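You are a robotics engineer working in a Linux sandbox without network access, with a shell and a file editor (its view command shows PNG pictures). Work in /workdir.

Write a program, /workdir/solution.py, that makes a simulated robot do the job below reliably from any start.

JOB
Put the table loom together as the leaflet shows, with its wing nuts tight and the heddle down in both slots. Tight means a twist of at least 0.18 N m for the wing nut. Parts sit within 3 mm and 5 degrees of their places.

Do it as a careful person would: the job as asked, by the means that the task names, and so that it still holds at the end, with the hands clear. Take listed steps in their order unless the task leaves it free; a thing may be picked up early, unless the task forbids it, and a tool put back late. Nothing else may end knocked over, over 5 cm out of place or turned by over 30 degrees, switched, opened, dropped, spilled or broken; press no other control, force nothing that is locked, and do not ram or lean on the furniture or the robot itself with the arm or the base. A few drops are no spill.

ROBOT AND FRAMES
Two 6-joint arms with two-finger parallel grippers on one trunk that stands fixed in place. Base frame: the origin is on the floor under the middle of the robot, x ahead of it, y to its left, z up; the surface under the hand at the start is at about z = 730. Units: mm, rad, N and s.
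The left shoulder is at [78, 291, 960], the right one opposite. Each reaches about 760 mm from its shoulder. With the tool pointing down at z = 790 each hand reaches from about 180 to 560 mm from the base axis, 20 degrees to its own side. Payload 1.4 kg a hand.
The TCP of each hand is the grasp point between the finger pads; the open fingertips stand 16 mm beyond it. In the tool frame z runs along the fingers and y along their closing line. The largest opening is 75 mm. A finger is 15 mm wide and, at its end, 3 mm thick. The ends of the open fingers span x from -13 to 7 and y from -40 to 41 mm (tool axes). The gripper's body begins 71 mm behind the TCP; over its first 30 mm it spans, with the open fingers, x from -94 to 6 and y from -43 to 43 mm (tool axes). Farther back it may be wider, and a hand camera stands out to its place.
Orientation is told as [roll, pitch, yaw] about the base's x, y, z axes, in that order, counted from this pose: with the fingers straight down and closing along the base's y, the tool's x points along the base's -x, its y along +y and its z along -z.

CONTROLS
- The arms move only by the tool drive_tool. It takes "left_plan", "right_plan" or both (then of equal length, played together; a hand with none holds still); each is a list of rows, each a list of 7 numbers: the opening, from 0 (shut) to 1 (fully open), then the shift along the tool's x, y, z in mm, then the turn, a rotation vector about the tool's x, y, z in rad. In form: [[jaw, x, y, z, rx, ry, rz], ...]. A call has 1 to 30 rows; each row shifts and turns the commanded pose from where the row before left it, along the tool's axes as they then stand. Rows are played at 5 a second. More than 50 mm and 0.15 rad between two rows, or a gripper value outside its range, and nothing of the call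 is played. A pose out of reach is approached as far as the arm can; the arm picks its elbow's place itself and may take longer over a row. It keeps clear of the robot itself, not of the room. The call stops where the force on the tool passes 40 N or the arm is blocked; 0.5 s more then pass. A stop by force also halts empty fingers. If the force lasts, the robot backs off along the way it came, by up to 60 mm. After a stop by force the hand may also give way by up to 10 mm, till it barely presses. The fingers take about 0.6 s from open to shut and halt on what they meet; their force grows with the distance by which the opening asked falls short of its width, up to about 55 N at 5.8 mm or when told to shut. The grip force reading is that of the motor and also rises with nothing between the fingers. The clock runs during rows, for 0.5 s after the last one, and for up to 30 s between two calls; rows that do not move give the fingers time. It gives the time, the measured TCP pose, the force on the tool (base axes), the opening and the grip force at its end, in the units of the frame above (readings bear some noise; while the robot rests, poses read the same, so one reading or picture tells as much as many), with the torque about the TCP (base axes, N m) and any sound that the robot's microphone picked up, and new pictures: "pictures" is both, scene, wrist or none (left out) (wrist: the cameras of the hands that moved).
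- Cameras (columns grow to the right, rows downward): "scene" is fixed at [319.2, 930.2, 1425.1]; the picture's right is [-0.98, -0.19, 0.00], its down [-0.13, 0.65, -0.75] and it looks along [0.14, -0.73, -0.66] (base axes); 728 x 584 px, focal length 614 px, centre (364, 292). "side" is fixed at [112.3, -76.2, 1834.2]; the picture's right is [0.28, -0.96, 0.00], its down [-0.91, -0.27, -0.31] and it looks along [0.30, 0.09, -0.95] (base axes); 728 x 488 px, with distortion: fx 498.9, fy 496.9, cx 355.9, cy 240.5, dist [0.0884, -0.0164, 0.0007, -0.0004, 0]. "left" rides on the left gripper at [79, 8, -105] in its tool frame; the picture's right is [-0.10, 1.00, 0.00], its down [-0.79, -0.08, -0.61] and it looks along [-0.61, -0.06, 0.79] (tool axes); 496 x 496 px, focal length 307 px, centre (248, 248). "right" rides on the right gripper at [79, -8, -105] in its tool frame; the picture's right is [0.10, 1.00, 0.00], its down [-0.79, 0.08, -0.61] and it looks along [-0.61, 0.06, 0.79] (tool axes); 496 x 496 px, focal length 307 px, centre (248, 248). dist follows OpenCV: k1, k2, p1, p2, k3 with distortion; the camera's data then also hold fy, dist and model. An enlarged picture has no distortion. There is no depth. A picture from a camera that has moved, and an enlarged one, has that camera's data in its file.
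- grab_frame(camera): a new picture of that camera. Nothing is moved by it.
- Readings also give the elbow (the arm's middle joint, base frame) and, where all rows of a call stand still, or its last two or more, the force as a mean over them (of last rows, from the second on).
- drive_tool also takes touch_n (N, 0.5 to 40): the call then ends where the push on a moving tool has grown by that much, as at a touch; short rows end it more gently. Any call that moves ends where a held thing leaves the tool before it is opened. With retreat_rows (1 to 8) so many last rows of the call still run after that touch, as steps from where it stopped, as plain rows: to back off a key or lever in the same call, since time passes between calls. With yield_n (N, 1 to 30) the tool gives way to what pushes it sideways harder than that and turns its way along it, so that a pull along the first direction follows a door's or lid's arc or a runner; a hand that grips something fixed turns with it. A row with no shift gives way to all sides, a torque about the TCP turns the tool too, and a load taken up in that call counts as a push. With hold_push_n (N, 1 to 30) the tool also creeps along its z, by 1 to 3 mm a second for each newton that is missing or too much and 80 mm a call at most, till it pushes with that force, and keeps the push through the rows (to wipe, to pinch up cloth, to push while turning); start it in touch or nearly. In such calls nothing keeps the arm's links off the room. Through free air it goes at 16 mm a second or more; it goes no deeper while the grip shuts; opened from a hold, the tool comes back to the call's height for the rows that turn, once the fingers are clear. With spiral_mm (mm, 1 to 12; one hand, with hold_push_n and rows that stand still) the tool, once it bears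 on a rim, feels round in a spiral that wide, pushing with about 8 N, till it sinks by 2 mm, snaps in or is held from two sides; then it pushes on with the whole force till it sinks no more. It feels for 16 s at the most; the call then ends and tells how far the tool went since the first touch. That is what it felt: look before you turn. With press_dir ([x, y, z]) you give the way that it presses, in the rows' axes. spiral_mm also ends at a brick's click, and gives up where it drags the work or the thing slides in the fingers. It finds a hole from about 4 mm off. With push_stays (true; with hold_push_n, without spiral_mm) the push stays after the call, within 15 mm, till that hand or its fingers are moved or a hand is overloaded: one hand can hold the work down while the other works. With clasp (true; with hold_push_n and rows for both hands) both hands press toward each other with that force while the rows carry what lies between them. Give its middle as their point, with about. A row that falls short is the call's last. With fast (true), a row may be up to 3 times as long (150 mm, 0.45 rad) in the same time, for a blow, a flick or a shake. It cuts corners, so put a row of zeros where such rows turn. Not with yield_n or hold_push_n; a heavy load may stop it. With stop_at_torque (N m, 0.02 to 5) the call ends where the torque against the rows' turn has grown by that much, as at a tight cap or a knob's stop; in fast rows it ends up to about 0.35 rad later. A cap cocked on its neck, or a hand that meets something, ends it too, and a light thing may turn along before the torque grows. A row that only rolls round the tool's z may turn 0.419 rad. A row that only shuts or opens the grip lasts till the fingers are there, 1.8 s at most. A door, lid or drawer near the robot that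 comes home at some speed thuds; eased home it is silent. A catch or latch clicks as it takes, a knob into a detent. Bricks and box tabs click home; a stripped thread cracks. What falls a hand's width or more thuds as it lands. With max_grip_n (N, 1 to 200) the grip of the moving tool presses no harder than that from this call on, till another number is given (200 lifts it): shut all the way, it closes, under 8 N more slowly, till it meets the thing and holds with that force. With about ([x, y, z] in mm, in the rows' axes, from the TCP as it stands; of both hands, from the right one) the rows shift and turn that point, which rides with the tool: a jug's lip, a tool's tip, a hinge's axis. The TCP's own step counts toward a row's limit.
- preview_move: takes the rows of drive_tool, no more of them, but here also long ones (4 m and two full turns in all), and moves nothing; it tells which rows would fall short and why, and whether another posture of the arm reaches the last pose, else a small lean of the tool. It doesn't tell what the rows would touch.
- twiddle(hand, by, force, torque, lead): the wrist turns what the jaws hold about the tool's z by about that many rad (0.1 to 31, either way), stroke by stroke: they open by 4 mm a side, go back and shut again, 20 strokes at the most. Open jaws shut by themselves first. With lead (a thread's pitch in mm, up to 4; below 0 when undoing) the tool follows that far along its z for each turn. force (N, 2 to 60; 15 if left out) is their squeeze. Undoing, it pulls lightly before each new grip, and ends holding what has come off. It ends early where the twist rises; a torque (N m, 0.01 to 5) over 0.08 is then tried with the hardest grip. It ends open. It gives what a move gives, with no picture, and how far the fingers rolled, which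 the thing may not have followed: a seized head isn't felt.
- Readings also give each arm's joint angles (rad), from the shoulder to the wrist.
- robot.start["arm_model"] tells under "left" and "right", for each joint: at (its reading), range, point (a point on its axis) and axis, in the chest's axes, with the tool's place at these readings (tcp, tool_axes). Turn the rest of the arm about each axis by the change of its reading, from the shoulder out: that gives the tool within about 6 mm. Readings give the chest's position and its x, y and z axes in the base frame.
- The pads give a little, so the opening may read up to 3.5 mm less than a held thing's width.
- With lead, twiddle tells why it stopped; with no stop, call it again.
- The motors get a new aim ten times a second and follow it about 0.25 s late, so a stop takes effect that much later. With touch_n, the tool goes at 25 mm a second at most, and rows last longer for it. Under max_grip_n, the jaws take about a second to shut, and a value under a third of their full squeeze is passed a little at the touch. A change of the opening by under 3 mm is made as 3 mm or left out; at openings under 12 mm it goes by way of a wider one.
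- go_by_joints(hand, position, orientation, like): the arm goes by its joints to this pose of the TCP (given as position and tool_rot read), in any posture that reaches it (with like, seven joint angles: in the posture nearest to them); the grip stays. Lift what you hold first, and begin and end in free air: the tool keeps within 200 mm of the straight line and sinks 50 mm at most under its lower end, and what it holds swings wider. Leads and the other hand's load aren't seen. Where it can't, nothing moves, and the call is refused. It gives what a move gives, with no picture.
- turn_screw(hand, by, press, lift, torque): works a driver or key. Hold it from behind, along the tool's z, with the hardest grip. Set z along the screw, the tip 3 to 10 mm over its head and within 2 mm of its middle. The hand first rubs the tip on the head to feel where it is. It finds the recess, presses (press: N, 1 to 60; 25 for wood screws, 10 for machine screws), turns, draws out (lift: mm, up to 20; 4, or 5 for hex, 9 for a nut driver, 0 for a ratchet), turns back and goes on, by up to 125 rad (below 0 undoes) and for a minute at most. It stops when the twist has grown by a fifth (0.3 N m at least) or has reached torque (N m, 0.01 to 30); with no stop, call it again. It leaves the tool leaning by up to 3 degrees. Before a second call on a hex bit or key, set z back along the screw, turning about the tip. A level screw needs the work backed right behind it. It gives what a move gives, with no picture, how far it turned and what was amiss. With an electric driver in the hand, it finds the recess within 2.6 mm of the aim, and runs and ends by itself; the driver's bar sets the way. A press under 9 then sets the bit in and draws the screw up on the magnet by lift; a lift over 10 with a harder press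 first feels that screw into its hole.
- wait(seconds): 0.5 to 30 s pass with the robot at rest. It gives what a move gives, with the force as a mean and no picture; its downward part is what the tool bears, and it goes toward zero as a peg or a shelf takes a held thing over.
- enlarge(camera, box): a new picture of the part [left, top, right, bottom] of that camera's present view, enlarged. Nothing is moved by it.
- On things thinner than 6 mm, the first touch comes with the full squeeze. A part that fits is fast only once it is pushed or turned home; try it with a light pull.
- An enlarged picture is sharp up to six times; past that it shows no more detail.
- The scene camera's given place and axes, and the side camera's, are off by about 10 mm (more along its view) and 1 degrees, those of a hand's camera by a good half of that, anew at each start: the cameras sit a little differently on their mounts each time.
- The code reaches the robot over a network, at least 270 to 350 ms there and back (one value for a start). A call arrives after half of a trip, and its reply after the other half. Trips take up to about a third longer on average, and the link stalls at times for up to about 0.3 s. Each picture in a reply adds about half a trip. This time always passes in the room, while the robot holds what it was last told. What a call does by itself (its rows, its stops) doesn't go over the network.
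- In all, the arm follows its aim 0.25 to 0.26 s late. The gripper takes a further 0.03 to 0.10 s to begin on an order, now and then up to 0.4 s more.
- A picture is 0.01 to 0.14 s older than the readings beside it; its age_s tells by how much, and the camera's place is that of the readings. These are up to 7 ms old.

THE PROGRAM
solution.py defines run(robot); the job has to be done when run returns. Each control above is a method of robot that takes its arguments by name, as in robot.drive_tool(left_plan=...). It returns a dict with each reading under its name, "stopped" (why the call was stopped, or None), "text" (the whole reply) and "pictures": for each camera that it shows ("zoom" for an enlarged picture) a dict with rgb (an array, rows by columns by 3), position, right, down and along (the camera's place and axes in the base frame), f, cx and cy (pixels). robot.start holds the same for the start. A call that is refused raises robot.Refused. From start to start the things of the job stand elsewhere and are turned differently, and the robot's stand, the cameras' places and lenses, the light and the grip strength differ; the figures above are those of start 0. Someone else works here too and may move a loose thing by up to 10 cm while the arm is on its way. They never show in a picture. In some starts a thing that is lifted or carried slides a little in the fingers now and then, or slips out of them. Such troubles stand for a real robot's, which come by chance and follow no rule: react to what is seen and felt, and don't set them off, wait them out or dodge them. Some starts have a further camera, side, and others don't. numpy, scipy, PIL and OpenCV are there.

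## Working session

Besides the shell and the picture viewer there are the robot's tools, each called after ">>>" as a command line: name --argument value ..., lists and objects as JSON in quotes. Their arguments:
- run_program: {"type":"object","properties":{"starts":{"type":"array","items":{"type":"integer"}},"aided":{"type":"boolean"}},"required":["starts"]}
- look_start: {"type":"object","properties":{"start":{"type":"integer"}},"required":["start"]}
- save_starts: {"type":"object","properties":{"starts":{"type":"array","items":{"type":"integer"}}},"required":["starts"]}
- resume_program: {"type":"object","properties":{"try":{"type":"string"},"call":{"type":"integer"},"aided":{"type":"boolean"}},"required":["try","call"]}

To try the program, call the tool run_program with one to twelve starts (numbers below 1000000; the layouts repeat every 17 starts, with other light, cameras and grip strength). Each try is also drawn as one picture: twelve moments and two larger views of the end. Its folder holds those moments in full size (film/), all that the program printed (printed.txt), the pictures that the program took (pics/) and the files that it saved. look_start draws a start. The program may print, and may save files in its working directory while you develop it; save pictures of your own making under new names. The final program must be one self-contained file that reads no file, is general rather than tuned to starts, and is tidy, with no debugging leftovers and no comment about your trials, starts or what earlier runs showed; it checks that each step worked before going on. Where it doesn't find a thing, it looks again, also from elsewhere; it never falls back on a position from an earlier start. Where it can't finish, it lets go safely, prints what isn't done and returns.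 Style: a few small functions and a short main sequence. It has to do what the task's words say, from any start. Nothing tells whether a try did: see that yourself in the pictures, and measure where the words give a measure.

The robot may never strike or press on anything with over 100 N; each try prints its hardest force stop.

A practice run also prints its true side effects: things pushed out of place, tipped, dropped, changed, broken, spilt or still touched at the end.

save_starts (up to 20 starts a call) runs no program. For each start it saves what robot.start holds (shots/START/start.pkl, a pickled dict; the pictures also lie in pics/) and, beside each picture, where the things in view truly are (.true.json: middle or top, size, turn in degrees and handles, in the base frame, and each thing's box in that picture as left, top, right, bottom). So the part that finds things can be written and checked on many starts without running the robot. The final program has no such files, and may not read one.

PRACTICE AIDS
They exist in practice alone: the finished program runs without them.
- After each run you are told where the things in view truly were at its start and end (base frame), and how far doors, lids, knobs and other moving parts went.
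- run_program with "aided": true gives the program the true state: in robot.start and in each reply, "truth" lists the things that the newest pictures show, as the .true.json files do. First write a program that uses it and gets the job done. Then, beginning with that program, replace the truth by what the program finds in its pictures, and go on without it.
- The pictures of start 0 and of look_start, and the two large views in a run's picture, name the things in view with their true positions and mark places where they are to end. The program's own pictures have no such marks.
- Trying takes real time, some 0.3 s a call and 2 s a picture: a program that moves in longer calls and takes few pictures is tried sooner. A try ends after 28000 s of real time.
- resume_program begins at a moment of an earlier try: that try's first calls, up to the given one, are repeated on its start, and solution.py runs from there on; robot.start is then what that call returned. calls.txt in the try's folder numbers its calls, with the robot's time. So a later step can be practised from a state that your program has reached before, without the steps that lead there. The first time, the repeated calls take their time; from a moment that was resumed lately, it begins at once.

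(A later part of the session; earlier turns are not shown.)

```bash
cd /workdir; cat src/c_vision.py src/d_chain.py src/e_arm.py src/f_calib.py
```

```text
# ---------------------------------------------------------------- fitting outlines

COLOURS = {  # mean and spread of redness, yellowness and brightness
    "table": ((0, 0, -0.2), (0.02, 0.025, 0.25)),
    "black": ((-0.01, -0.025, -1.3), (0.025, 0.03, 0.27)),
    "floor": ((0.02, 0.18, -0.7), (0.025, 0.06, 0.3)),
    "pale": ((0.12, 0.23, -0.1), (0.03, 0.05, 0.28)),
    "wood": ((0.23, 0.36, -0.35), (0.035, 0.05, 0.28)),
    "red": ((0.44, 0.3, -0.55), (0.055, 0.07, 0.3)),
    "brown": ((0.23, 0.15, -1.05), (0.055, 0.055, 0.27)),
    "brass": ((0.21, 0.67, -0.5), (0.05, 0.16, 0.3)),
    "teal": ((-0.45, -0.06, -0.65), (0.11, 0.04, 0.3)),
}


class View:
    """A picture from a hand camera, with the joint angles and finger gap it was taken at."""

    def __init__(self, arm, picture):
        self.arm, self.q, self.gap = arm, arm.q, arm.gap
        self.rgb, self.f = picture["rgb"], picture["f"]
        self.centre = np.array([picture["cx"], picture["cy"]]) - 0.5
        self.size = np.array(self.rgb.shape[1::-1])
        image = cv2.GaussianBlur(self.rgb.astype(np.float32), (0, 0), 0.9)
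        self.level = cv2.GaussianBlur(image.mean(2), (0, 0), 2.5) + 12
        self.gx = cv2.Sobel(image, cv2.CV_32F, 1, 0, scale=0.125)
        self.gy = cv2.Sobel(image, cv2.CV_32F, 0, 1, scale=0.125)
        self.shares = None
        SNAPS[0] += 1; self.n = SNAPS[0]  #dbg
        self.update()

    def update(self):
        self.tool = self.arm.pose(self.q)
        self.pose = self.tool @ self.arm.mount()

    def project(self, points):
        c = apply(inv(self.pose), points)
        return c[..., :2] / np.maximum(c[..., 2:], 1e-3) * self.f + self.centre

    def tint(self):
        """Per pixel: redness, yellowness and brightness, as logarithms and against the table's white."""
        image = np.log(cv2.GaussianBlur(self.rgb.astype(np.float32), (0, 0), 0.8) + 10) - self.arm.white
        bright = image.max(2)
        return np.dstack([image[..., 0] - image[..., 1], image[..., 1] - image[..., 2],
                          bright - np.percentile(bright, 90)]).astype(np.float32)

    def share(self, colours):
        """Per pixel: the chance that it has one of these colours."""
        if self.shares is None:
            tint = self.tint()
            odds = {name: (1 + (((tint - np.float32(mean)) / np.float32(sd)) ** 2).sum(2) / 8) ** -6 / np.prod(sd)
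                    for name, (mean, sd) in COLOURS.items()}
            total = sum(odds.values())
            self.shares = {name: (o / total).astype(np.float32) for name, o in odds.items()}
        return sum(self.shares[name] for name in colours.split())

    def clear(self):
        """A coarse mask of the pixels that the gripper does not hide."""
        u = (np.stack(np.meshgrid(*[np.arange(64)] * 2), 2).reshape(-1, 2) + 0.5) * self.size / 64
        mount = self.arm.mount()
        far = apply(mount, np.c_[(u - self.centre) / self.f, np.ones(len(u))] * 300)
        hidden = hand_shape(round(self.gap)).hides(mount[:3, 3], far, 2.0)
        return cv2.resize(np.float32(~hidden).reshape(64, 64), self.size)


def outline(view, shape, T, others, rim_only=False):
    """Indices and weights of a shape's edge points that the view shows."""
    eye = apply(inv(T), view.pose[:3, 3])
    a, b = (((eye - shape.points) * n).sum(1) > 0 for n in (shape.left, shape.right))
    u = view.project(apply(T, shape.points))
    shown = (a != b) | (a & shape.sharp & (not rim_only))
    i = np.flatnonzero(shown & (u > 3).all(1) & (u < view.size - 4).all(1))
    i = i[~shape.hides(eye, shape.points[i])]
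    for other, X, margin in others:
        i = i[~other.hides(apply(inv(X), view.pose[:3, 3]), apply(inv(X) @ T, shape.points[i]), margin)]
    return i, (shape.weight * np.where(a != b, 1.0, 0.5))[i]


def linearise(view, shape, T, i, pivot):
    """Pixels and outward normals of edge points, and how they move with a twist about the pivot."""
    p = apply(T, shape.points[i])
    u = view.project(p)
    along = view.project(p + 0.1 * shape.along[i] @ T[:3, :3].T) - u
    out = view.project(p + 0.1 * (shape.left + shape.right)[i] @ T[:3, :3].T) - u
    n = along[:, ::-1] * (-1, 1) / (norm(along)[:, None] + 1e-12)
    n[(n * out).sum(1) < 0] *= -1
    local, steps = apply(inv(pivot), p), np.diag([1e-2] * 3 + [1e-4] * 3)
    J = [((view.project(apply(pivot @ twist(e), local)) - u) * n).sum(1) / e.sum() for e in steps]
    return u, n, np.array(J).T


def scan(image, u, n, s):
    return cv2.remap(image, (u[:, None] + s[:, None] * n[:, None]).astype(np.float32), None,
                     cv2.INTER_CUBIC, borderMode=cv2.BORDER_REPLICATE)


def find_edges(view, u, n, reach):
    """Offset and strength of the best brightness edge across each point."""
    s = np.arange(-int(2.5 * reach) - 2, int(2.5 * reach) + 3)
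    gx, gy, level = (scan(image, u, n, s) for image in (view.gx, view.gy, view.level))
    nx, ny = n[:, 0, None, None], n[:, 1, None, None]
    g, across = norm(gx * nx + gy * ny), norm(gy * nx - gx * ny)
    a, b, c = g[:, :-2], g[:, 1:-1], g[:, 2:]
    offset = s[1:-1] + 0.5 * (a - c) / np.minimum(a - 2 * b + c, -1e-6)
    strength = np.maximum(b - across[:, 1:-1], 0) / np.maximum(level[:, 1:-1], 12) * ((b >= a) & (b > c))
    w = strength ** 2 / (strength ** 2 + 0.04 ** 2)
    best = np.arange(len(u)), (w * np.sqrt(strength) / (1 + (offset / reach) ** 2)).argmax(1)
    return np.where(w[best] > 0, offset[best], 0), w[best]


def find_border(share, u, n, reach):
    """Offset and strength of the place where a colour ends, going outward across each point."""
    width = max(2, int(reach / 3))
    s = np.arange(-int(2 * reach) - width, int(2 * reach) + width + 1)
    total = scan(share, u, n, s).cumsum(1)
    fall = (2 * total[:, width:-width] - total[:, :-2 * width] - total[:, 2 * width:]) / width
    offset = s[width:-width] + 0.5
    best = (fall / (1 + (offset / (2 * reach)) ** 2)).argmax(1)
    return offset[best], np.clip(fall[np.arange(len(u)), best], 0, 1)


def fit(views, shape, start, spread, pivot=None, others=(), reaches=(4, 3, 2, 1.5, 1.2, 1), colour=None):
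    """Moves a shape onto its edges, or onto the border of its colour, in the views.

    spread says how far it may shift and turn about the pivot. Gives the pose, the share of
    the outline that was found, and the information matrix.
    """
    pivot, T = start if pivot is None else pivot, start
    for step, reach in enumerate(reaches):
        if step % 3 == 0:
            shown = [outline(v, shape, T, [*others, *hand_of(v, shape)], colour is not None) for v in views]
        H = np.diag(np.asarray(spread, float) ** -2)
        pull, found, total = -H @ untwist(inv(pivot) @ T @ inv(start) @ pivot), 0, 10
        for view, (i, weight) in zip(views, shown):
            if len(i):
                u, n, J = linearise(view, shape, T, i, pivot)
                offset, w = find_border(view.share(colour), u, n, reach) if colour else find_edges(view, u, n, reach)
                w = w * weight / (1 + (offset / reach) ** 2) ** 2
                H, pull = H + (J.T * w) @ J / reach ** 2, pull + (J.T * w) @ offset / reach ** 2
                found, total = found + w.sum(), total + weight.sum()
        T = pivot @ twist(np.linalg.solve(H, pull)) @ inv(pivot) @ T
    return T, found / total, H


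# ---------------------------------------------------------------- arms

class Chain:
    """An arm's kinematics: base yaw, three pitch joints, wrist yaw and roll."""
    JOINTS = [0, 1, 3, 4, 5, 6]
    AXES = np.eye(3)[[2, 1, 1, 1, 0, 2]]
    ZERO = np.array([0, 0, 0, 0, PI / 2, 0])

    def __init__(self, start, side):
        model = start["arm_model"][side]
        chest = frame(start["chest position"], np.array(start["chest axes"]).T)
        self.low, self.high = np.array(model["range"])[self.JOINTS].T
        self.links, T = [], np.eye(4)
        sense = model["axis"][0][2]
        angles = (np.array(model["at"])[self.JOINTS] - self.ZERO) * (sense, 1, 1, 1, sense, sense)
        used = [(1, 1, 1), (1, 0, 1), (0, 0, 1), (1, 0, 1), (0, 0, 1), (0, 0, 0)]
        for point, axis, angle, mask in zip(np.array(model["point"])[self.JOINTS], self.AXES, angles, used):
            self.links.append(apply(inv(T), point) * mask)
            T = T @ frame(self.links[-1], rot(axis * angle))
        self.tool = frame(apply(inv(T), model["tcp"]))
        self.chest, self.foot = chest, apply(chest, self.links[0])
        self.low[2] = self.straight()

    def frames(self, q):
        out = [self.chest]
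        for link, axis, angle in zip(self.links, self.AXES, q - self.ZERO):
            out.append(out[-1] @ frame(link, rot(axis * angle)))
        return out[1:]

    def fk(self, q):
        return self.frames(q)[-1] @ self.tool

    def ik(self, X):
        """Joint angles for a pose; beyond the reach the elbow comes out straight."""
        W = inv(self.chest) @ X @ inv(self.tool)
        x, y, z = W[:3, 3] - self.links[0]
        base = np.arctan2(y, x)
        R = rot((0, 0, -base)) @ W[:3, :3]
        pitch = np.arctan2(R[0, 2], R[2, 2]) % (2 * PI)
        r = np.hypot(x, y) - self.links[1][0] - self.links[4][2] * np.sin(pitch)
        z -= self.links[1][2] + self.links[4][2] * np.cos(pitch)
        upper, fore = norm(self.links[2]), norm(self.links[3])
        bend = np.arccos(np.clip((r * r + z * z - upper ** 2 - fore ** 2) / (2 * upper * fore), -1, 1))
        shoulder = np.arctan2(r, z) - np.arctan2(fore * np.sin(bend), upper + fore * np.cos(bend))
        elbow = bend + self.straight()
        return np.array([base, shoulder, elbow, pitch - shoulder - elbow,
                         PI / 2 - np.arcsin(R[1, 2]), np.arctan2(R[1, 0], R[1, 1])])

    def straight(self):
        return np.arctan2(-self.links[3][0], self.links[3][2])

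    def slack(self, q):
        """How far the joints are from their limits and the elbow from straight."""
        return min((q - self.low).min(), (self.high - q).min(), (q[2] - self.straight() - 0.2) / 2)

    def levers(self, q):
        """The lever of the hand's weight about each joint, in units of 100 mm."""
        frames = self.frames(q)
        centre = apply(frames[-1], self.tool[:3, 3] * (0, 0, 0.4))
        arms = [(F[:3, :3] @ axis, centre - F[:3, 3]) for F, axis in zip(frames, self.AXES)]
        return np.array([a[1] * d[0] - a[0] * d[1] for a, d in arms]) / 100


class Arm:
    """An arm with its camera. Poses are true ones: the calibrated errors are allowed for."""
    FRICTION = np.array([3.5, 11, 8, 6, 3, 6]) * 1e-3
    SPREAD = np.r_[[0.015] * 3, [0.05] * 3, [0.003] * 3, 13, 4, 4, 3, 3, 6, [0.007] * 3]
    GUARD = np.array([(x, y * s, z, r) for s in SIDES for x, y, z, r in  # balls that the robot keeps off itself
                      [(-6, 42, -7, 17), (-5, 46, -53, 25), (-83, 51, -56, 21), (-2, 46, -76, 25),
                       (110, 12, -118, 0), (-42, 0, -137, 47), (-33, 0, -192, 39)]])

    def __init__(self, robot, side):
        self.robot, self.side, self.chain = robot, side, Chain(robot.start, side)
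        self.errors = np.zeros(18)  # joint offsets, flex of the pitch joints, foot, camera mount
        self.jaw, self.lead, self.white = 1.0, np.zeros(6), np.zeros(3)
        self.read(robot.start)
        self.optics = robot.start["pictures"][side]
        self.lens = inv(self.chain.fk(self.q)) @ camera_pose(self.optics)
        self.anchor()

    def read(self, reply):
        R = Rotation.from_euler("xyz", reply[self.side + "_tool_rot"]).as_matrix() @ DOWN
        self.q = self.chain.ik(frame(reply[self.side + "_position"], R))
        self.reply, self.gap = reply, reply[self.side + "_finger_gap"]

    def anchor(self):
        """Takes the present reading as the goal."""
        self.goal, self.command = self.q, self.chain.fk(self.q)

    def trim(self):
        """After a move through free air: takes up most of the lasting error between command and reading."""
        self.command = between(self.command, self.chain.fk(self.q + self.lead), 0.6)

    def slip(self, q):
        return self.errors[:6] + np.r_[0, self.errors[6:9], 0, 0] * self.chain.levers(q)

    def pose(self, q=None):
        q = self.q if q is None else q
        return frame(self.errors[9:12]) @ self.chain.fk(q + self.slip(q))

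    def mount(self):
        return self.lens @ twist(self.errors[12:])

    def joints(self, X):
        q = self.chain.ik(frame(-self.errors[9:12]) @ X)
        return q - self.slip(q)

    def slack(self, X):
        """How far a pose is from the limits of the joints and of the reach."""
        q = self.chain.ik(frame(-self.errors[9:12]) @ X)
        return min(self.chain.slack(q - self.errors[:6]), q[2] - self.chain.straight() - 0.1)

    def leeway(self, X):
        """How far the robot reckons the hand to be from its shelf and from this arm's foot."""
        if X[0, 3] > 400:
            return 100.0
        c = apply(self.chain.fk(self.joints(X)), self.GUARD[:, :3])
        gaps = np.array([(c[:, 0] - 156, c[:, 2] - 863), (norm(c[:, :2] - self.chain.foot[:2]) - 60, c[:, 2] - 1025)])
        return (np.hypot(*np.maximum(gaps, 0).swapaxes(0, 1)) + np.minimum(gaps.max(1), 0) - self.GUARD[:, 3]).min()

    def row(self, q):
        moving = np.abs(q - self.goal) > 4e-4
        self.lead = np.where(moving, np.sign(q - self.goal) * self.FRICTION, self.lead)
        last, self.command, self.goal = self.command, self.chain.fk(q + self.lead), q
        return [float(v) for v in (self.jaw, *untwist(inv(last) @ self.command))]

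    def follow(self, path, rest=1, swing=0.105, **options):
        """Drives through joint goals, leading each joint by its friction. True if not stopped."""
        rows = []
        for q in np.clip([*path, *[path[-1]] * rest], self.chain.low + 0.03, self.chain.high - 0.03):
            start, step = self.goal, inv(self.chain.fk(self.goal)) @ self.chain.fk(q)
            way = 300 * abs(q[0] - start[0]) + norm(step[:3, 3])
            count = int(max(way / 320, np.abs(q - start).max(), norm(rotvec(step))) / swing) + 1
            rows += [self.row(start + (q - start) * (i + 1) / count) for i in range(count)]
        return all(self.drive(rows[i:i + 30], **options) for i in range(0, len(rows), 30))

    def drive(self, rows, **options):
        try:
            self.read(self.robot.drive_tool(**{self.side + "_plan": rows}, **options))
        except self.robot.Refused as refusal:
            self.anchor()
            raise Trouble(f"a move was refused ({refusal})") from refusal
        if self.reply["stopped"] or "out of reach" in self.reply["text"]:
            note("HALT", self.reply["stopped"], [l for l in self.reply["text"].split("\n") if "reach" in l])  #dbg
            self.anchor()
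            return False
        return True

    def straight(self, start, end, step=10.0):
        count = int(max(norm(end[:3, 3] - start[:3, 3]) / step, norm(rotvec(inv(start) @ end)) / 0.1)) + 1
        return [self.joints(between(start, end, (i + 1) / count)) for i in range(count)]

    def move(self, X, step=10.0, **options):
        """Goes to a pose along a straight line, step mm in a row."""
        return self.follow(self.straight(self.pose(self.goal), X, step), **options)

    def miss(self):
        """The way from where the tool is to its goal."""
        return (self.pose(self.goal) - self.pose())[:3, 3]

    def grip(self, width, force=200):
        self.jaw = float(np.clip(width / 75, 0, 1))
        self.follow([self.goal], rest=3, max_grip_n=force)

    def snap(self, box=None):
        if box is None:
            picture = self.robot.grab_frame(camera=self.side)["pictures"][self.side]
        else:
            picture = self.robot.enlarge(camera=self.side, box=[int(v) for v in box])["pictures"]["zoom"]
        self.q = self.chain.ik(camera_pose(picture) @ inv(self.lens))
        return picture


# ---------------------------------------------------------------- calibration

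def white_of(views):
    """The camera's colour cast, from the commonest tint among the bright pixels."""
    pixels = np.log(np.vstack([v.rgb[:200:3, ::3].reshape(-1, 3) for v in views]) + 10.0)
    pixels = pixels[(pixels.min(1) > np.log(90)) & (pixels.max(1) < np.log(260))]
    pixels -= pixels.mean(1, keepdims=True)
    white = np.zeros(3)
    for radius in (0.16, 0.1, 0.06, 0.04):
        white = np.median(pixels[norm(pixels - white) < radius], axis=0)
    return white


def sight(view, T, H, noise):
    """A measured camera pose in the frame of the thing seen, and the matrix that weighs its error."""
    covariance = np.linalg.inv(H) + np.diag(np.repeat(noise, 3) ** 2)
    return view, inv(T) @ view.pose, np.linalg.cholesky(np.linalg.inv(covariance)).T


def adjust(arms, bed, bed_sights, hand_sights):
    """Finds the arms' errors and the bed's pose that explain the sights best."""
    def residual(x):
        for arm, errors in zip(arms, x[3:].reshape(2, -1)):
            arm.errors = errors * Arm.SPREAD
        T = shift(x[0], x[1], TABLE, x[2] / 100)
        misses = [W @ untwist(inv(T @ C) @ v.arm.pose(v.q) @ v.arm.mount()) for v, C, W in bed_sights]
        misses += [W @ untwist(inv(C) @ v.arm.mount()) for v, C, W in hand_sights]
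        return np.concatenate([x[3:], *(m / (1 + m @ m / 16) ** 0.25 for m in misses)])

    start = np.concatenate([(*bed[:2, 3], 100 * yaw_of(bed)), *(a.errors / Arm.SPREAD for a in arms)])
    x = least_squares(residual, start, method="lm", max_nfev=300, xtol=1e-6, ftol=1e-4).x
    residual(x)
    return shift(x[0], x[1], TABLE, x[2] / 100)


def bed_sights(views, bed):
    spread, sights = [15] * 3 + [0.06] * 3, []
    for view in views:
        view.update()
        T = fit([view], SHAPES["bed top"], bed, spread, view.pose, (), (30, 24, 18, 12, 8, 6, 4, 3), "pale")[0]
        T, quality, H = fit([view], SHAPES["bed"], T, spread, view.pose, (), (3, 3, 2, 2, 1.5, 1.2, 1, 1))
        if quality > 0.5:
            sights.append(sight(view, T, H, (0.7, 0.002)))
    return sights


def hand_sight(view):
    hand, spread = hand_shape(round(view.gap)), [3, 3, 5, 0.007, 0.007, 0.007]
    T = fit([view], hand, view.tool, spread, view.pose, (), (20, 16, 12, 8, 5, 3), "black")[0]
    T, quality, H = fit([view], hand, T, spread, view.pose)
    return quality, sight(view, T, H, (0.3, 0.003))


def facing(views, bed):
    """The bed's pose, turned so that its red mark and its brass pins are where they belong."""
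    def marks(T):
        spots = [("red", (0, -100), 20), ("brass", (66, -39), 28), ("brass", (-66, -39), 28)]
        return sum(overhead(views, colour, apply(T, table_grid(at, (10, 10))), z).sum() for colour, at, z in spots)
    return max(bed, bed @ shift(yaw=PI), key=marks)
```

```bash
cd /workdir; cat src/g_find.py src/h_bench.py src/i_plan.py
```

```text
# ---------------------------------------------------------------- finding parts

LOOKS = {  # main colours, further colours at the rim, and the heights between which the body lies
    "bed top": ("pale wood red brown", "", 18, 20), "shuttle": ("red teal", "brown", 6, 16), "riser": ("black", "", 2, 14),
    "rail": ("wood", "pale", 6, 18), "beam": ("red", "brown", 6, 16), "nut": ("brass", "wood", 2, 14),
    "block": ("brown", "red", 8, 34), "heddle": ("wood", "", 56, 68),
}
CELL = 2.5
LYING = (6, 6, 0.1, 0.001, 0.001, 0.25)


def table_grid(centre, half):
    axes = [np.arange(c - h, c + h, CELL) for c, h in zip(centre, half)]
    return np.stack(np.meshgrid(*axes, [0.0], indexing="ij"), 3)[:, :, 0]


GRID = table_grid((510, 80), (370, 640))


def overhead(views, colours, grid, z):
    """How much of these colours the views show at a level, as if seen from straight above."""
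    total, weights, points = 0, 0.01, grid + (0, 0, z)
    for view in views:
        u, ray = np.float32(view.project(points)), points - view.pose[:3, 3]
        steep = (ray[..., 2] ** 2 / (ray * ray).sum(2)) ** 3
        weight = cv2.remap(view.clear(), u, None, cv2.INTER_LINEAR) * steep
        total, weights = total + weight * cv2.remap(view.share(colours), u, None, cv2.INTER_LINEAR), weights + weight
    return np.float32(total / weights)


def silhouette(things, grid, margin):
    """The cells of a grid that the things cover from above, grown by a margin."""
    mask = np.zeros(grid.shape[:2], np.uint8)
    for shape, T, *_ in things:
        for solid in shape.solids:
            corners = np.int32((apply(T, solid) - grid[0, 0])[:, 1::-1] / CELL * 16)
            cv2.fillConvexPoly(mask, cv2.convexHull(corners), 1, shift=4)
    size = 2 * int(margin / CELL) + 1
    return np.float32(cv2.dilate(mask, cv2.getStructuringElement(cv2.MORPH_ELLIPSE, (size, size))))


def footprint(shape, yaw, margin):
    """A shape's silhouette as a filter kernel."""
    half = CELL * int((norm(shape.skin[:, :2]).max() + 20) / CELL)
    return silhouette([(shape, shift(yaw=yaw))], table_grid((1e-3, 1e-3), (half + 1e-3, half + 1e-3)), margin)


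def candidates(kind, views, grid, count):
    """The likeliest poses of a kind: its colour within its outline, and none around it."""
    (colours, _, low, high), shape = LOOKS[kind], SHAPES[kind]
    level = TABLE + (STAND if kind == "heddle" else 0)
    own = sum(overhead(views, colours, grid, level + z) for z in (low, high)) / 2
    around = 1 - own if kind in ("heddle", "bed top") else overhead(views, "table", grid, TABLE + high / 2)
    yaws = [0.0] if kind == "riser" else np.arange(0, PI, min(0.26, 7 / shape.radius))
    scores = []
    for yaw in yaws:
        inside, near, far = (footprint(shape, yaw, margin) for margin in (0, 5, 13))
        scores.append(cv2.filter2D(own, -1, inside / inside.sum(), borderType=cv2.BORDER_CONSTANT)
                      * cv2.filter2D(around, -1, (far - near) / (far - near).sum(), borderType=cv2.BORDER_CONSTANT))
    score, turn, found = np.max(scores, 0), np.argmax(scores, 0), []
    while len(found) < count and score.max() > 0.08:
        at = np.unravel_index(score.argmax(), score.shape)
        found.append((shift(*grid[at][:2], level, yaws[turn[at]]), score[at]))
        local = np.abs(apply(inv(found[-1][0]), grid)[..., :2])
        score[(local < np.abs(shape.skin[:, :2]).max(0) + 12).all(2)] = 0
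    return found


def best_views(views, kind, T, count):
    def worth(view):
        ray = T[:3, 3] - view.pose[:3, 3]
        return outline(view, SHAPES[kind], T, ())[1].sum() * ray[2] ** 2 / norm(ray) ** 3
    return sorted(views, key=worth, reverse=True)[:count]


def match(kind, views, T, others=()):
    """Fits a lying part that is roughly at T. Gives the pose and how well colour and edges agree."""
    shape, colours, results = SHAPES[kind], " ".join(LOOKS[kind][:2]), []
    for yaw in np.arange(4) * PI / 4 if kind in ("nut", "block") else [0]:
        X = T @ shift(yaw=yaw)
        if kind == "heddle":
            X, agree, _ = fit(views, shape, X, LYING[:5] + (0.05,), others=others, reaches=(8, 6, 4, 3, 2, 2))
        else:
            X, agree, _ = fit(views, shape, X, LYING, others=others, reaches=(8, 6, 4, 3, 3, 2), colour=colours)
        results.append((agree, X))
    agree, X = max(results, key=lambda r: r[0])
    X, quality, _ = fit(views, shape, X, LYING, others=others, reaches=(3, 2, 2))
    return X, np.sqrt(agree * quality)


def find(kind, views, count, taken):
    """Up to count parts of a kind that lie clear of the things already known, the surest first."""
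    scored, found = [], []
    for T, score in candidates(kind, views, GRID, count + 4) if count else []:
        X, quality = match(kind, best_views(views, kind, T, 3), T)
        scored.append((quality ** 0.7 * score ** 0.3, X))
    for quality, X in sorted(scored, key=lambda r: -r[0]):
        others = [*taken, *((SHAPES[kind], Y) for Y in found)]
        if quality > 0.18 and len(found) < count and all(clearance(SHAPES[kind], X, *o[:2]) > -1 for o in others):
            found.append(X)
            note("found", kind, X[:2, 3].round(), round(quality, 2))  #dbg
        elif quality > 0.15 and all(clearance(SHAPES[kind], X, *o[:2]) > -1 for o in others): note("spare", kind, X[:2, 3].round(), round(quality, 2))  #dbg
    return found


# ---------------------------------------------------------------- the bench

COUNTS = {"beam": 2, "rail": 2, "shuttle": 1, "block": 2, "riser": 4, "nut": 4, "heddle": 1}
SURVEY = [(215, 400, 1000, 0), (370, 400, 1020, 0.1), (430, 370, 1060, 0.45),
          (430, 130, 1060, 0.45), (360, 130, 1010, 0.1), (215, 130, 1000, 0)]
BED_VIEWS = [(330, 0, 0), (290, 1.3, 0), (300, 0, 0.5), (360, -0.6, 0.2), (290, -1.3, 0)]
CRUISE = TABLE + 118


def raised(T, z):
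    return shift(z=z) @ T


def flat(T, z=TABLE):
    return shift(*T[:2, 3], z, yaw_of(T))


def nearest(kind, T, old):
    """Of the poses that look the same as T, the one nearest to the old one."""
    change = yaw_of(old) - yaw_of(T)
    return T @ shift(yaw=change if kind == "riser" else change - wrap(change, PI))


def reachable(arm, X):
    """X, moved level as far as is needed to bring it into reach and clear of the robot."""
    inward = (arm.chain.foot - X[:3, 3])[:2]
    for _ in range(50):
        q = arm.joints(X)
        if q[2] < arm.chain.straight() + 0.2 or q[3] > arm.chain.high[3] - 0.05:
            X = shift(*(4 * inward / norm(inward))) @ X
        elif arm.leeway(X) < 6:
            X = shift(4) @ X
        else:
            break
    return X


def view_pose(arm, target, distance, roll=0.0, lean=0.0):
    """A tool pose from which the camera has the target in the clear part of its picture."""
    out = target - arm.chain.foot
    for more in np.arange(0, 1.0, 0.1):
        R = rot((0, 0, np.arctan2(out[1], out[0]))) @ rot((0, -lean - more, 0)) @ rot((0, 0, roll)) @ DOWN
        X = frame(target - R @ (arm.lens[:3, 3] + distance * np.array([-0.34, 0, 0.94])), R)
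        if arm.slack(X) > 0.08:
            return X


def look(arm, T=None, half=None):
    """A view from where the arm is; with T, an enlarged one that reaches half mm around T."""
    if T is None:
        return View(arm, arm.snap())
    x, y, z = apply(inv(arm.pose() @ arm.mount()), T[:3, 3])
    size = np.clip(arm.optics["f"] * half / z, 42, 248)
    u = np.clip(np.array([x, y]) / z * arm.optics["f"] + 248, size, 496 - size)
    return View(arm, arm.snap(np.r_[u - size, u + size]))


class Part:
    """A thing on the table: its kind, its pose, and its seat on the bed once it is there."""

    def __init__(self, kind, pose):
        self.kind, self.shape, self.pose = kind, SHAPES[kind], pose
        self.seat, self.tight, self.moves = None, False, 0


class Bench:
    """The arms and all that is known about the things in front of them."""

    def __init__(self, robot):
        self.arms = [Arm(robot, "left"), Arm(robot, "right")]
        self.parts, self.bed = [], Part("bed", np.eye(4))
        self.loom, self.bare = self.bed.shape, None
        self.busy, self.carried = None, None  # the arm over the table; the plan and grip of what it holds

    def loose(self, *kinds):
        return [p for p in self.parts if p.seat is None and p.kind in (kinds or COUNTS)]

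    def seated(self, *kinds):
        return [p for p in self.parts if p.seat is not None and p.kind in (kinds or COUNTS)]

    def things(self, *but):
        """Shape, pose and a margin of doubt for the bed, the parts and the heddle's stand."""
        stands = [(SHAPES["stand"], flat(p.pose), 1.0) for p in self.loose("heddle") if p not in but]
        return stands + [(p.shape, p.pose, 1.0) for p in (self.bed, *self.parts) if p not in but]

    def set_bed(self, T):
        self.bed.pose = flat(T)
        for part in self.seated():
            part.pose = self.bed.pose @ part.seat

    def fix(self, part, seat):
        """Notes that a part is in its seat. The firm ones serve as landmarks from then on."""
        part.seat, part.pose = seat, self.bed.pose @ seat
        firm = [(p.shape, p.seat) for p in self.seated("riser", "rail", "beam", "block")]
        self.loom = joined([(self.bed.shape, np.eye(4)), *firm])

    def park(self, arm):
        side = np.sign(arm.chain.foot[1])
        self.travel(arm, tool_pose((200, 430 * side, 1000), 0.6 * side))
        self.busy = None

    def travel(self, arm, X):
        """Goes to X over everything on the table."""
        if self.busy not in (None, arm):
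            self.park(self.busy)
        self.busy = arm
        load = [apply(self.carried[1], self.carried[0].part.shape.skin)] if self.carried else []
        points = np.vstack([*hand_shape(75, True).solids, *load])

        def high(T):
            return reachable(arm, raised(T, max(0, CRUISE - apply(T, points)[:, 2].min())))

        start = arm.pose(arm.goal)
        a, b = arm.joints(high(start)), arm.joints(high(X))
        across = [arm.joints(high(arm.pose(q))) for q in np.linspace(a, b, int(np.abs(b - a).max() / 0.085) + 2)]
        path = arm.straight(start, high(start), 25) + across[1:] + arm.straight(high(X), X, 25)
        if not arm.follow(path):
            raise Trouble("the arm was stopped on its way")
        arm.trim()

    def views(self, arm, poses):
        found = []
        for X in poses:
            if X is not None:
                self.travel(arm, reachable(arm, X))
                found.append(look(arm))
        return found

    def survey(self, arm, attempt):
        """Views of an arm's half of the table; each attempt takes them from somewhat elsewhere."""
        side, away = np.sign(arm.chain.foot[1]), 40 * np.sin(attempt * np.array([2.0, 1.2]))
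        arm.jaw = 1.0
        return self.views(arm, [tool_pose((x + away[0], y * side + 50 + away[1], z), 0, tilt) for x, y, z, tilt in SURVEY])

    def circle_bed(self, arm, ways):
        return self.views(arm, [view_pose(arm, self.bed.pose[:3, 3] + (0, 0, 18), *way) for way in ways])

    def spot_bed(self, views):
        """Finds the bed by its colours, turned as nearly as before as its outline allows."""
        T = candidates("bed top", views, GRID, 1)[0][0]
        T = fit(views, SHAPES["bed top"], T, (20, 20, 1, 0.004, 0.004, 0.2), None, (), (30, 24, 20), LOOKS["bed top"][0])[0]
        self.set_bed(nearest("bed", T, self.bed.pose))

    def calibrate(self, views):
        """Calibrates the arms and their cameras on the bare bed, and so finds its exact pose."""
        hands = []
        for arm in self.arms:
            own = [v for v in views if v.arm is arm]
            arm.white = white_of(own)
            hands += [s for _, s in sorted(map(hand_sight, own), key=lambda r: -r[0])[:2]]
        self.spot_bed(views)
        views = views + [view for arm in self.arms[::-1] for view in self.circle_bed(arm, BED_VIEWS)]
        for _ in range(2):
            sights = bed_sights(views, self.bed.pose)
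            if len(sights) < 6:
                raise Trouble("the bed is not found")
            bed = adjust(self.arms, self.bed.pose, sights, hands)
            for view in views:
                view.update()
            self.set_bed(facing(views, bed))
        note("bed", self.bed.pose[:2, 3], 57.3 * yaw_of(self.bed.pose), len(sights))  #dbg

    def locate(self, views, hiding=()):
        """The bed's pose as these views show it, with their small errors of height and tilt."""
        others = [*((p.shape, p.pose, 1.5) for p in self.seated("shuttle", "nut", "heddle")), *hiding]
        pivot, spread, fits = frame(views[0].tool[:3, 3]), (3, 3, 0.5, 0.002, 0.002, 0.01), []
        for reaches in (8, 6, 4, 3, 2), (18, 14, 10, 8, 6, 4, 3, 2):
            T = flat(fit(views, self.loom, self.bed.pose, spread, pivot, others, reaches)[0])
            fits.append(fit(views, self.loom, T, spread, pivot, others))
        T, quality, _ = max(fits, key=lambda r: r[1])
        note("   bed", quality, untwist(inv(self.bed.pose) @ T) * DEG)  #dbg
        if quality < 0.2:
            raise Trouble("the bed is not where it was")
        self.set_bed(T)
        return T

    def explore(self, attempt):
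        """Looks the table over for the bed, the loose parts and bare places."""
        for arm in self.arms:
            self.park(arm)
        views = [view for arm in self.arms for view in self.survey(arm, attempt)]
        if self.bare is None:
            self.calibrate(views)
        else:
            self.spot_bed(views)
            self.locate(best_views(views, "bed", self.bed.pose, 2))
        self.parts = self.seated()
        for kind, count in COUNTS.items():
            self.parts += [Part(kind, T) for T in find(kind, views, count - len(self.seated(kind)), self.things())]
        table = cv2.GaussianBlur(overhead(views, "table", GRID, TABLE), (0, 0), 1) > 0.4
        self.bare = np.maximum(table, silhouette(self.things(), GRID, 18))
        cv2.imwrite(f"bare{attempt}.png", np.uint8(self.bare * 255 - 100 * silhouette(self.things(), GRID, 0)))  #dbg


# ---------------------------------------------------------------- choosing grasps

SEATS = {  # the leaflet's steps: places on the bed, and the height above them at which a part engages
    "shuttle": ([shift(0, -39, 20)], 14),
    "riser": ([shift(*at, 20) for at in BOLTS], 59),
    "rail": ([shift(105 * a, 0, 34, PI / 2) for a in SIDES], 45),
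    "beam": ([shift(0, 85 * a, 52) for a in SIDES], 27),
    "nut": ([shift(*at, 74) for at in BOLTS], 5),
    "block": ([shift(105 * a, 0, 52, PI / 2) for a in SIDES], 14),
    "heddle": ([shift(0, 0, 25)], 14),
}
GRIPS = {  # height of the pinch, and its offsets toward the camera, the best first
    "shuttle": (7, (20, 0, -20)), "riser": (6, (0,)), "rail": (8, (25, 40, 10, -15)), "beam": (7, (36, 50, 15, -20, -50)),
    "nut": (5.5, (0,)), "block": (18, (0,)), "heddle": (60, (48, 65, 20)),
}
TILTS = (0, 0.15, 0.3, 0.45, 0.6, -0.2, -0.4)
STEEP = (0.75, 0.88)
LEANS = (0.15, -0.15, 0.3, -0.3, 0.45, -0.45, 0.6, -0.6)
PINCH = shift(1, 0, -10)


def turns(count):
    return [shift(yaw=2 * PI * i / count) for i in range(count)]


class Grasp:
    """Where the tool is in a part's frame, how wide and deep it takes the part, and how awkward that is."""

    def __init__(self, kind, offset, tilt, yaw, lean):
        skin = SHAPES[kind].skin[SHAPES[kind].skin[:, 2] > GRIPS[kind][0] - 4.5]
        G = shift(-offset, 0, GRIPS[kind][0], yaw) @ frame(R=rot((lean, 0, 0))) @ tool_pose((0, 0, 0), 0, tilt) @ PINCH
        self.width = np.ptp(apply(inv(G), skin)[:, 1])
        self.opening = min(75, self.width + 20)
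        lowest = min(apply(G, tip)[:, 2].min() for tip in hand_shape(round(self.opening)).solids[:2])
        self.pose, self.depth = raised(G, max(0, 1.2 - lowest)), skin[:, 2].max() - max(1.2, lowest)
        self.cost = 0.15 * GRIPS[kind][1].index(offset) + 1.5 * abs(tilt) + 6 * abs(lean) + abs(np.sin(2 * yaw)) + 0.2 * abs(yaw)
        self.settled = Grasp(kind, offset, tilt, yaw, 0) if lean else self  # leaning pads may turn the part flat against them


@cache
def grasps(kind, rough):
    """The grasps of a kind. Rough ones only serve to move a part about on the table."""
    small, rough = SHAPES[kind].radius < 60, rough or kind == "heddle"
    yaws = [0, PI / 2] if kind == "block" else [0]
    if rough and kind in ("nut", "block"):
        yaws += [step * PI / 8 for step in (1, -1, 2, -2, 3, -3)]
    ways = product(GRIPS[kind][1], TILTS + STEEP * rough, yaws, (0, *LEANS[:4 if small else None] * rough))
    return [Grasp(kind, *way) for way in ways]


def ease(arm, X, rise):
    """The arm's slack at X and that far above it; ample slack counts no more than enough."""
    slack = arm.slack(X)
    return slack if slack < 0 else min(slack, arm.slack(raised(X, rise)), (arm.leeway(X) - 4) / 100, 0.3)


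def room(X, gap, things):
    """The least distance between the hand at X and the table or a thing."""
    hand = hand_shape(round(gap), True)
    return min(apply(X, hand.skin)[:, 2].min() - TABLE + 1, *(clearance(hand, X, *t[:2]) for t in things))


class Plan:
    """An arm, a grasp, and the poses in which a part is taken up and put down."""

    def __init__(self, arm, part, grasp, source, target, cost):
        self.arm, self.part, self.grasp, self.source, self.target, self.cost = arm, part, grasp, source, target, cost

    def to(self, target, cost):
        return Plan(self.arm, self.part, self.grasp, self.source, target, self.cost + cost)

    def ease(self, pose, rise):
        return min(ease(self.arm, pose @ grasp.pose, rise) for grasp in {self.grasp, self.grasp.settled})

    def has_room(self, bench, pose, more=()):
        things = [*bench.things(self.part), (self.part.shape, pose), *more]
        return room(raised(pose, 2) @ self.grasp.pose, self.grasp.opening, things) > 3.5


def takes(bench, part, pose, rough=False):
    """The ways in which an arm reaches the part at that pose, without a target yet; the best first."""
    found = []
    for arm, grasp, turn in product(bench.arms, grasps(part.kind, rough), turns(16 if part.kind == "riser" else 2)):
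        slack = ease(arm, pose @ turn @ grasp.pose, 10) if distance(arm, pose) < 800 else 0
        if slack > 0.02:
            found.append(Plan(arm, part, grasp, pose @ turn, None, grasp.cost - 2 * slack))
    return sorted(found, key=lambda p: p.cost)


def direct_plan(bench, part, pose, seat):
    """The best way to bring a part from that pose to a seat in one go, or None."""
    targets = [bench.bed.pose @ seat @ turn for turn in turns(16 if part.kind in ("riser", "nut") else 2)]
    found, tried = [], set()
    for take in takes(bench, part, pose):
        if found and take.cost > found[0].cost + 1:
            break
        if (take.arm, take.grasp) not in tried and take.has_room(bench, take.source):
            tried.add((take.arm, take.grasp))
            slacks = [take.ease(T, SEATS[part.kind][1] + 14) for T in targets]
            plans = [take.to(T, 0.05 * abs(take.arm.joints(T @ take.grasp.pose)[5]) - 3 * slack)
                     for T, slack in zip(targets, slacks) if slack > 0.05]
            found += islice((p for p in sorted(plans, key=lambda p: p.cost) if p.has_room(bench, p.target)), 1)
            found.sort(key=lambda p: p.cost)
    return found[0] if found else None


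def free_spots(bench, part, avoid=()):
    """Poses in which the part would lie on bare table, clear of everything else."""
    taken, spots = np.maximum(1 - bench.bare, silhouette([*bench.things(part), *avoid], GRID, 8)), []
    for yaw in np.arange(8) * PI / 8:
        blocked = cv2.filter2D(taken, -1, footprint(part.shape, yaw, 18))[::8, ::8]
        spots += [shift(x, y, TABLE, yaw + half) for x, y, _ in GRID[::8, ::8][blocked < 2] for half in (0, PI)]
    return spots


def distance(arm, T):
    return norm((T[:3, 3] - arm.chain.foot)[:2])


def drop_spots(bench, take, spots, user):
    """The spots at which a taken part can be put down, those handiest for the next user first."""
    spots = sorted(spots, key=lambda T: abs(distance(user, T) - 370) + 0.5 * abs(distance(take.arm, T) - 400))
    return (T for T in spots if distance(take.arm, T) < 700 and take.ease(T, 25) > 0.12 and take.has_room(bench, T))


def service(arm, kind, place):
    """The arm's slack when it puts a part in at that place with the best of the plainer grasps."""
    return max(ease(arm, place @ turn @ grasp.pose, SEATS[kind][1] + 14) - grasp.cost / 20
               for grasp, turn in product(grasps(kind, False), turns(2)) if grasp.cost < 1.2)


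def relay_plan(bench, part, seat, avoid=()):
    """The best way to move a part to a free spot from which its seat is easier to reach, or None."""
    place = bench.bed.pose @ seat
    user = max(bench.arms, key=lambda arm: service(arm, part.kind, place) - distance(arm, place) / 1e4)
    spots, found = free_spots(bench, part, avoid) if part.kind != "heddle" else [], []
    for take in islice((t for t in takes(bench, part, part.pose, True) if t.has_room(bench, t.source)), 4):
        for T in islice(drop_spots(bench, take, spots, user), 0, 30, 3):
            onward = direct_plan(bench, part, T, seat)
            found.append(take.to(T, (onward.cost if onward else distance(user, T) / 100) - take.ease(T, 25)))
    return min(found, key=lambda p: p.cost, default=None)
```

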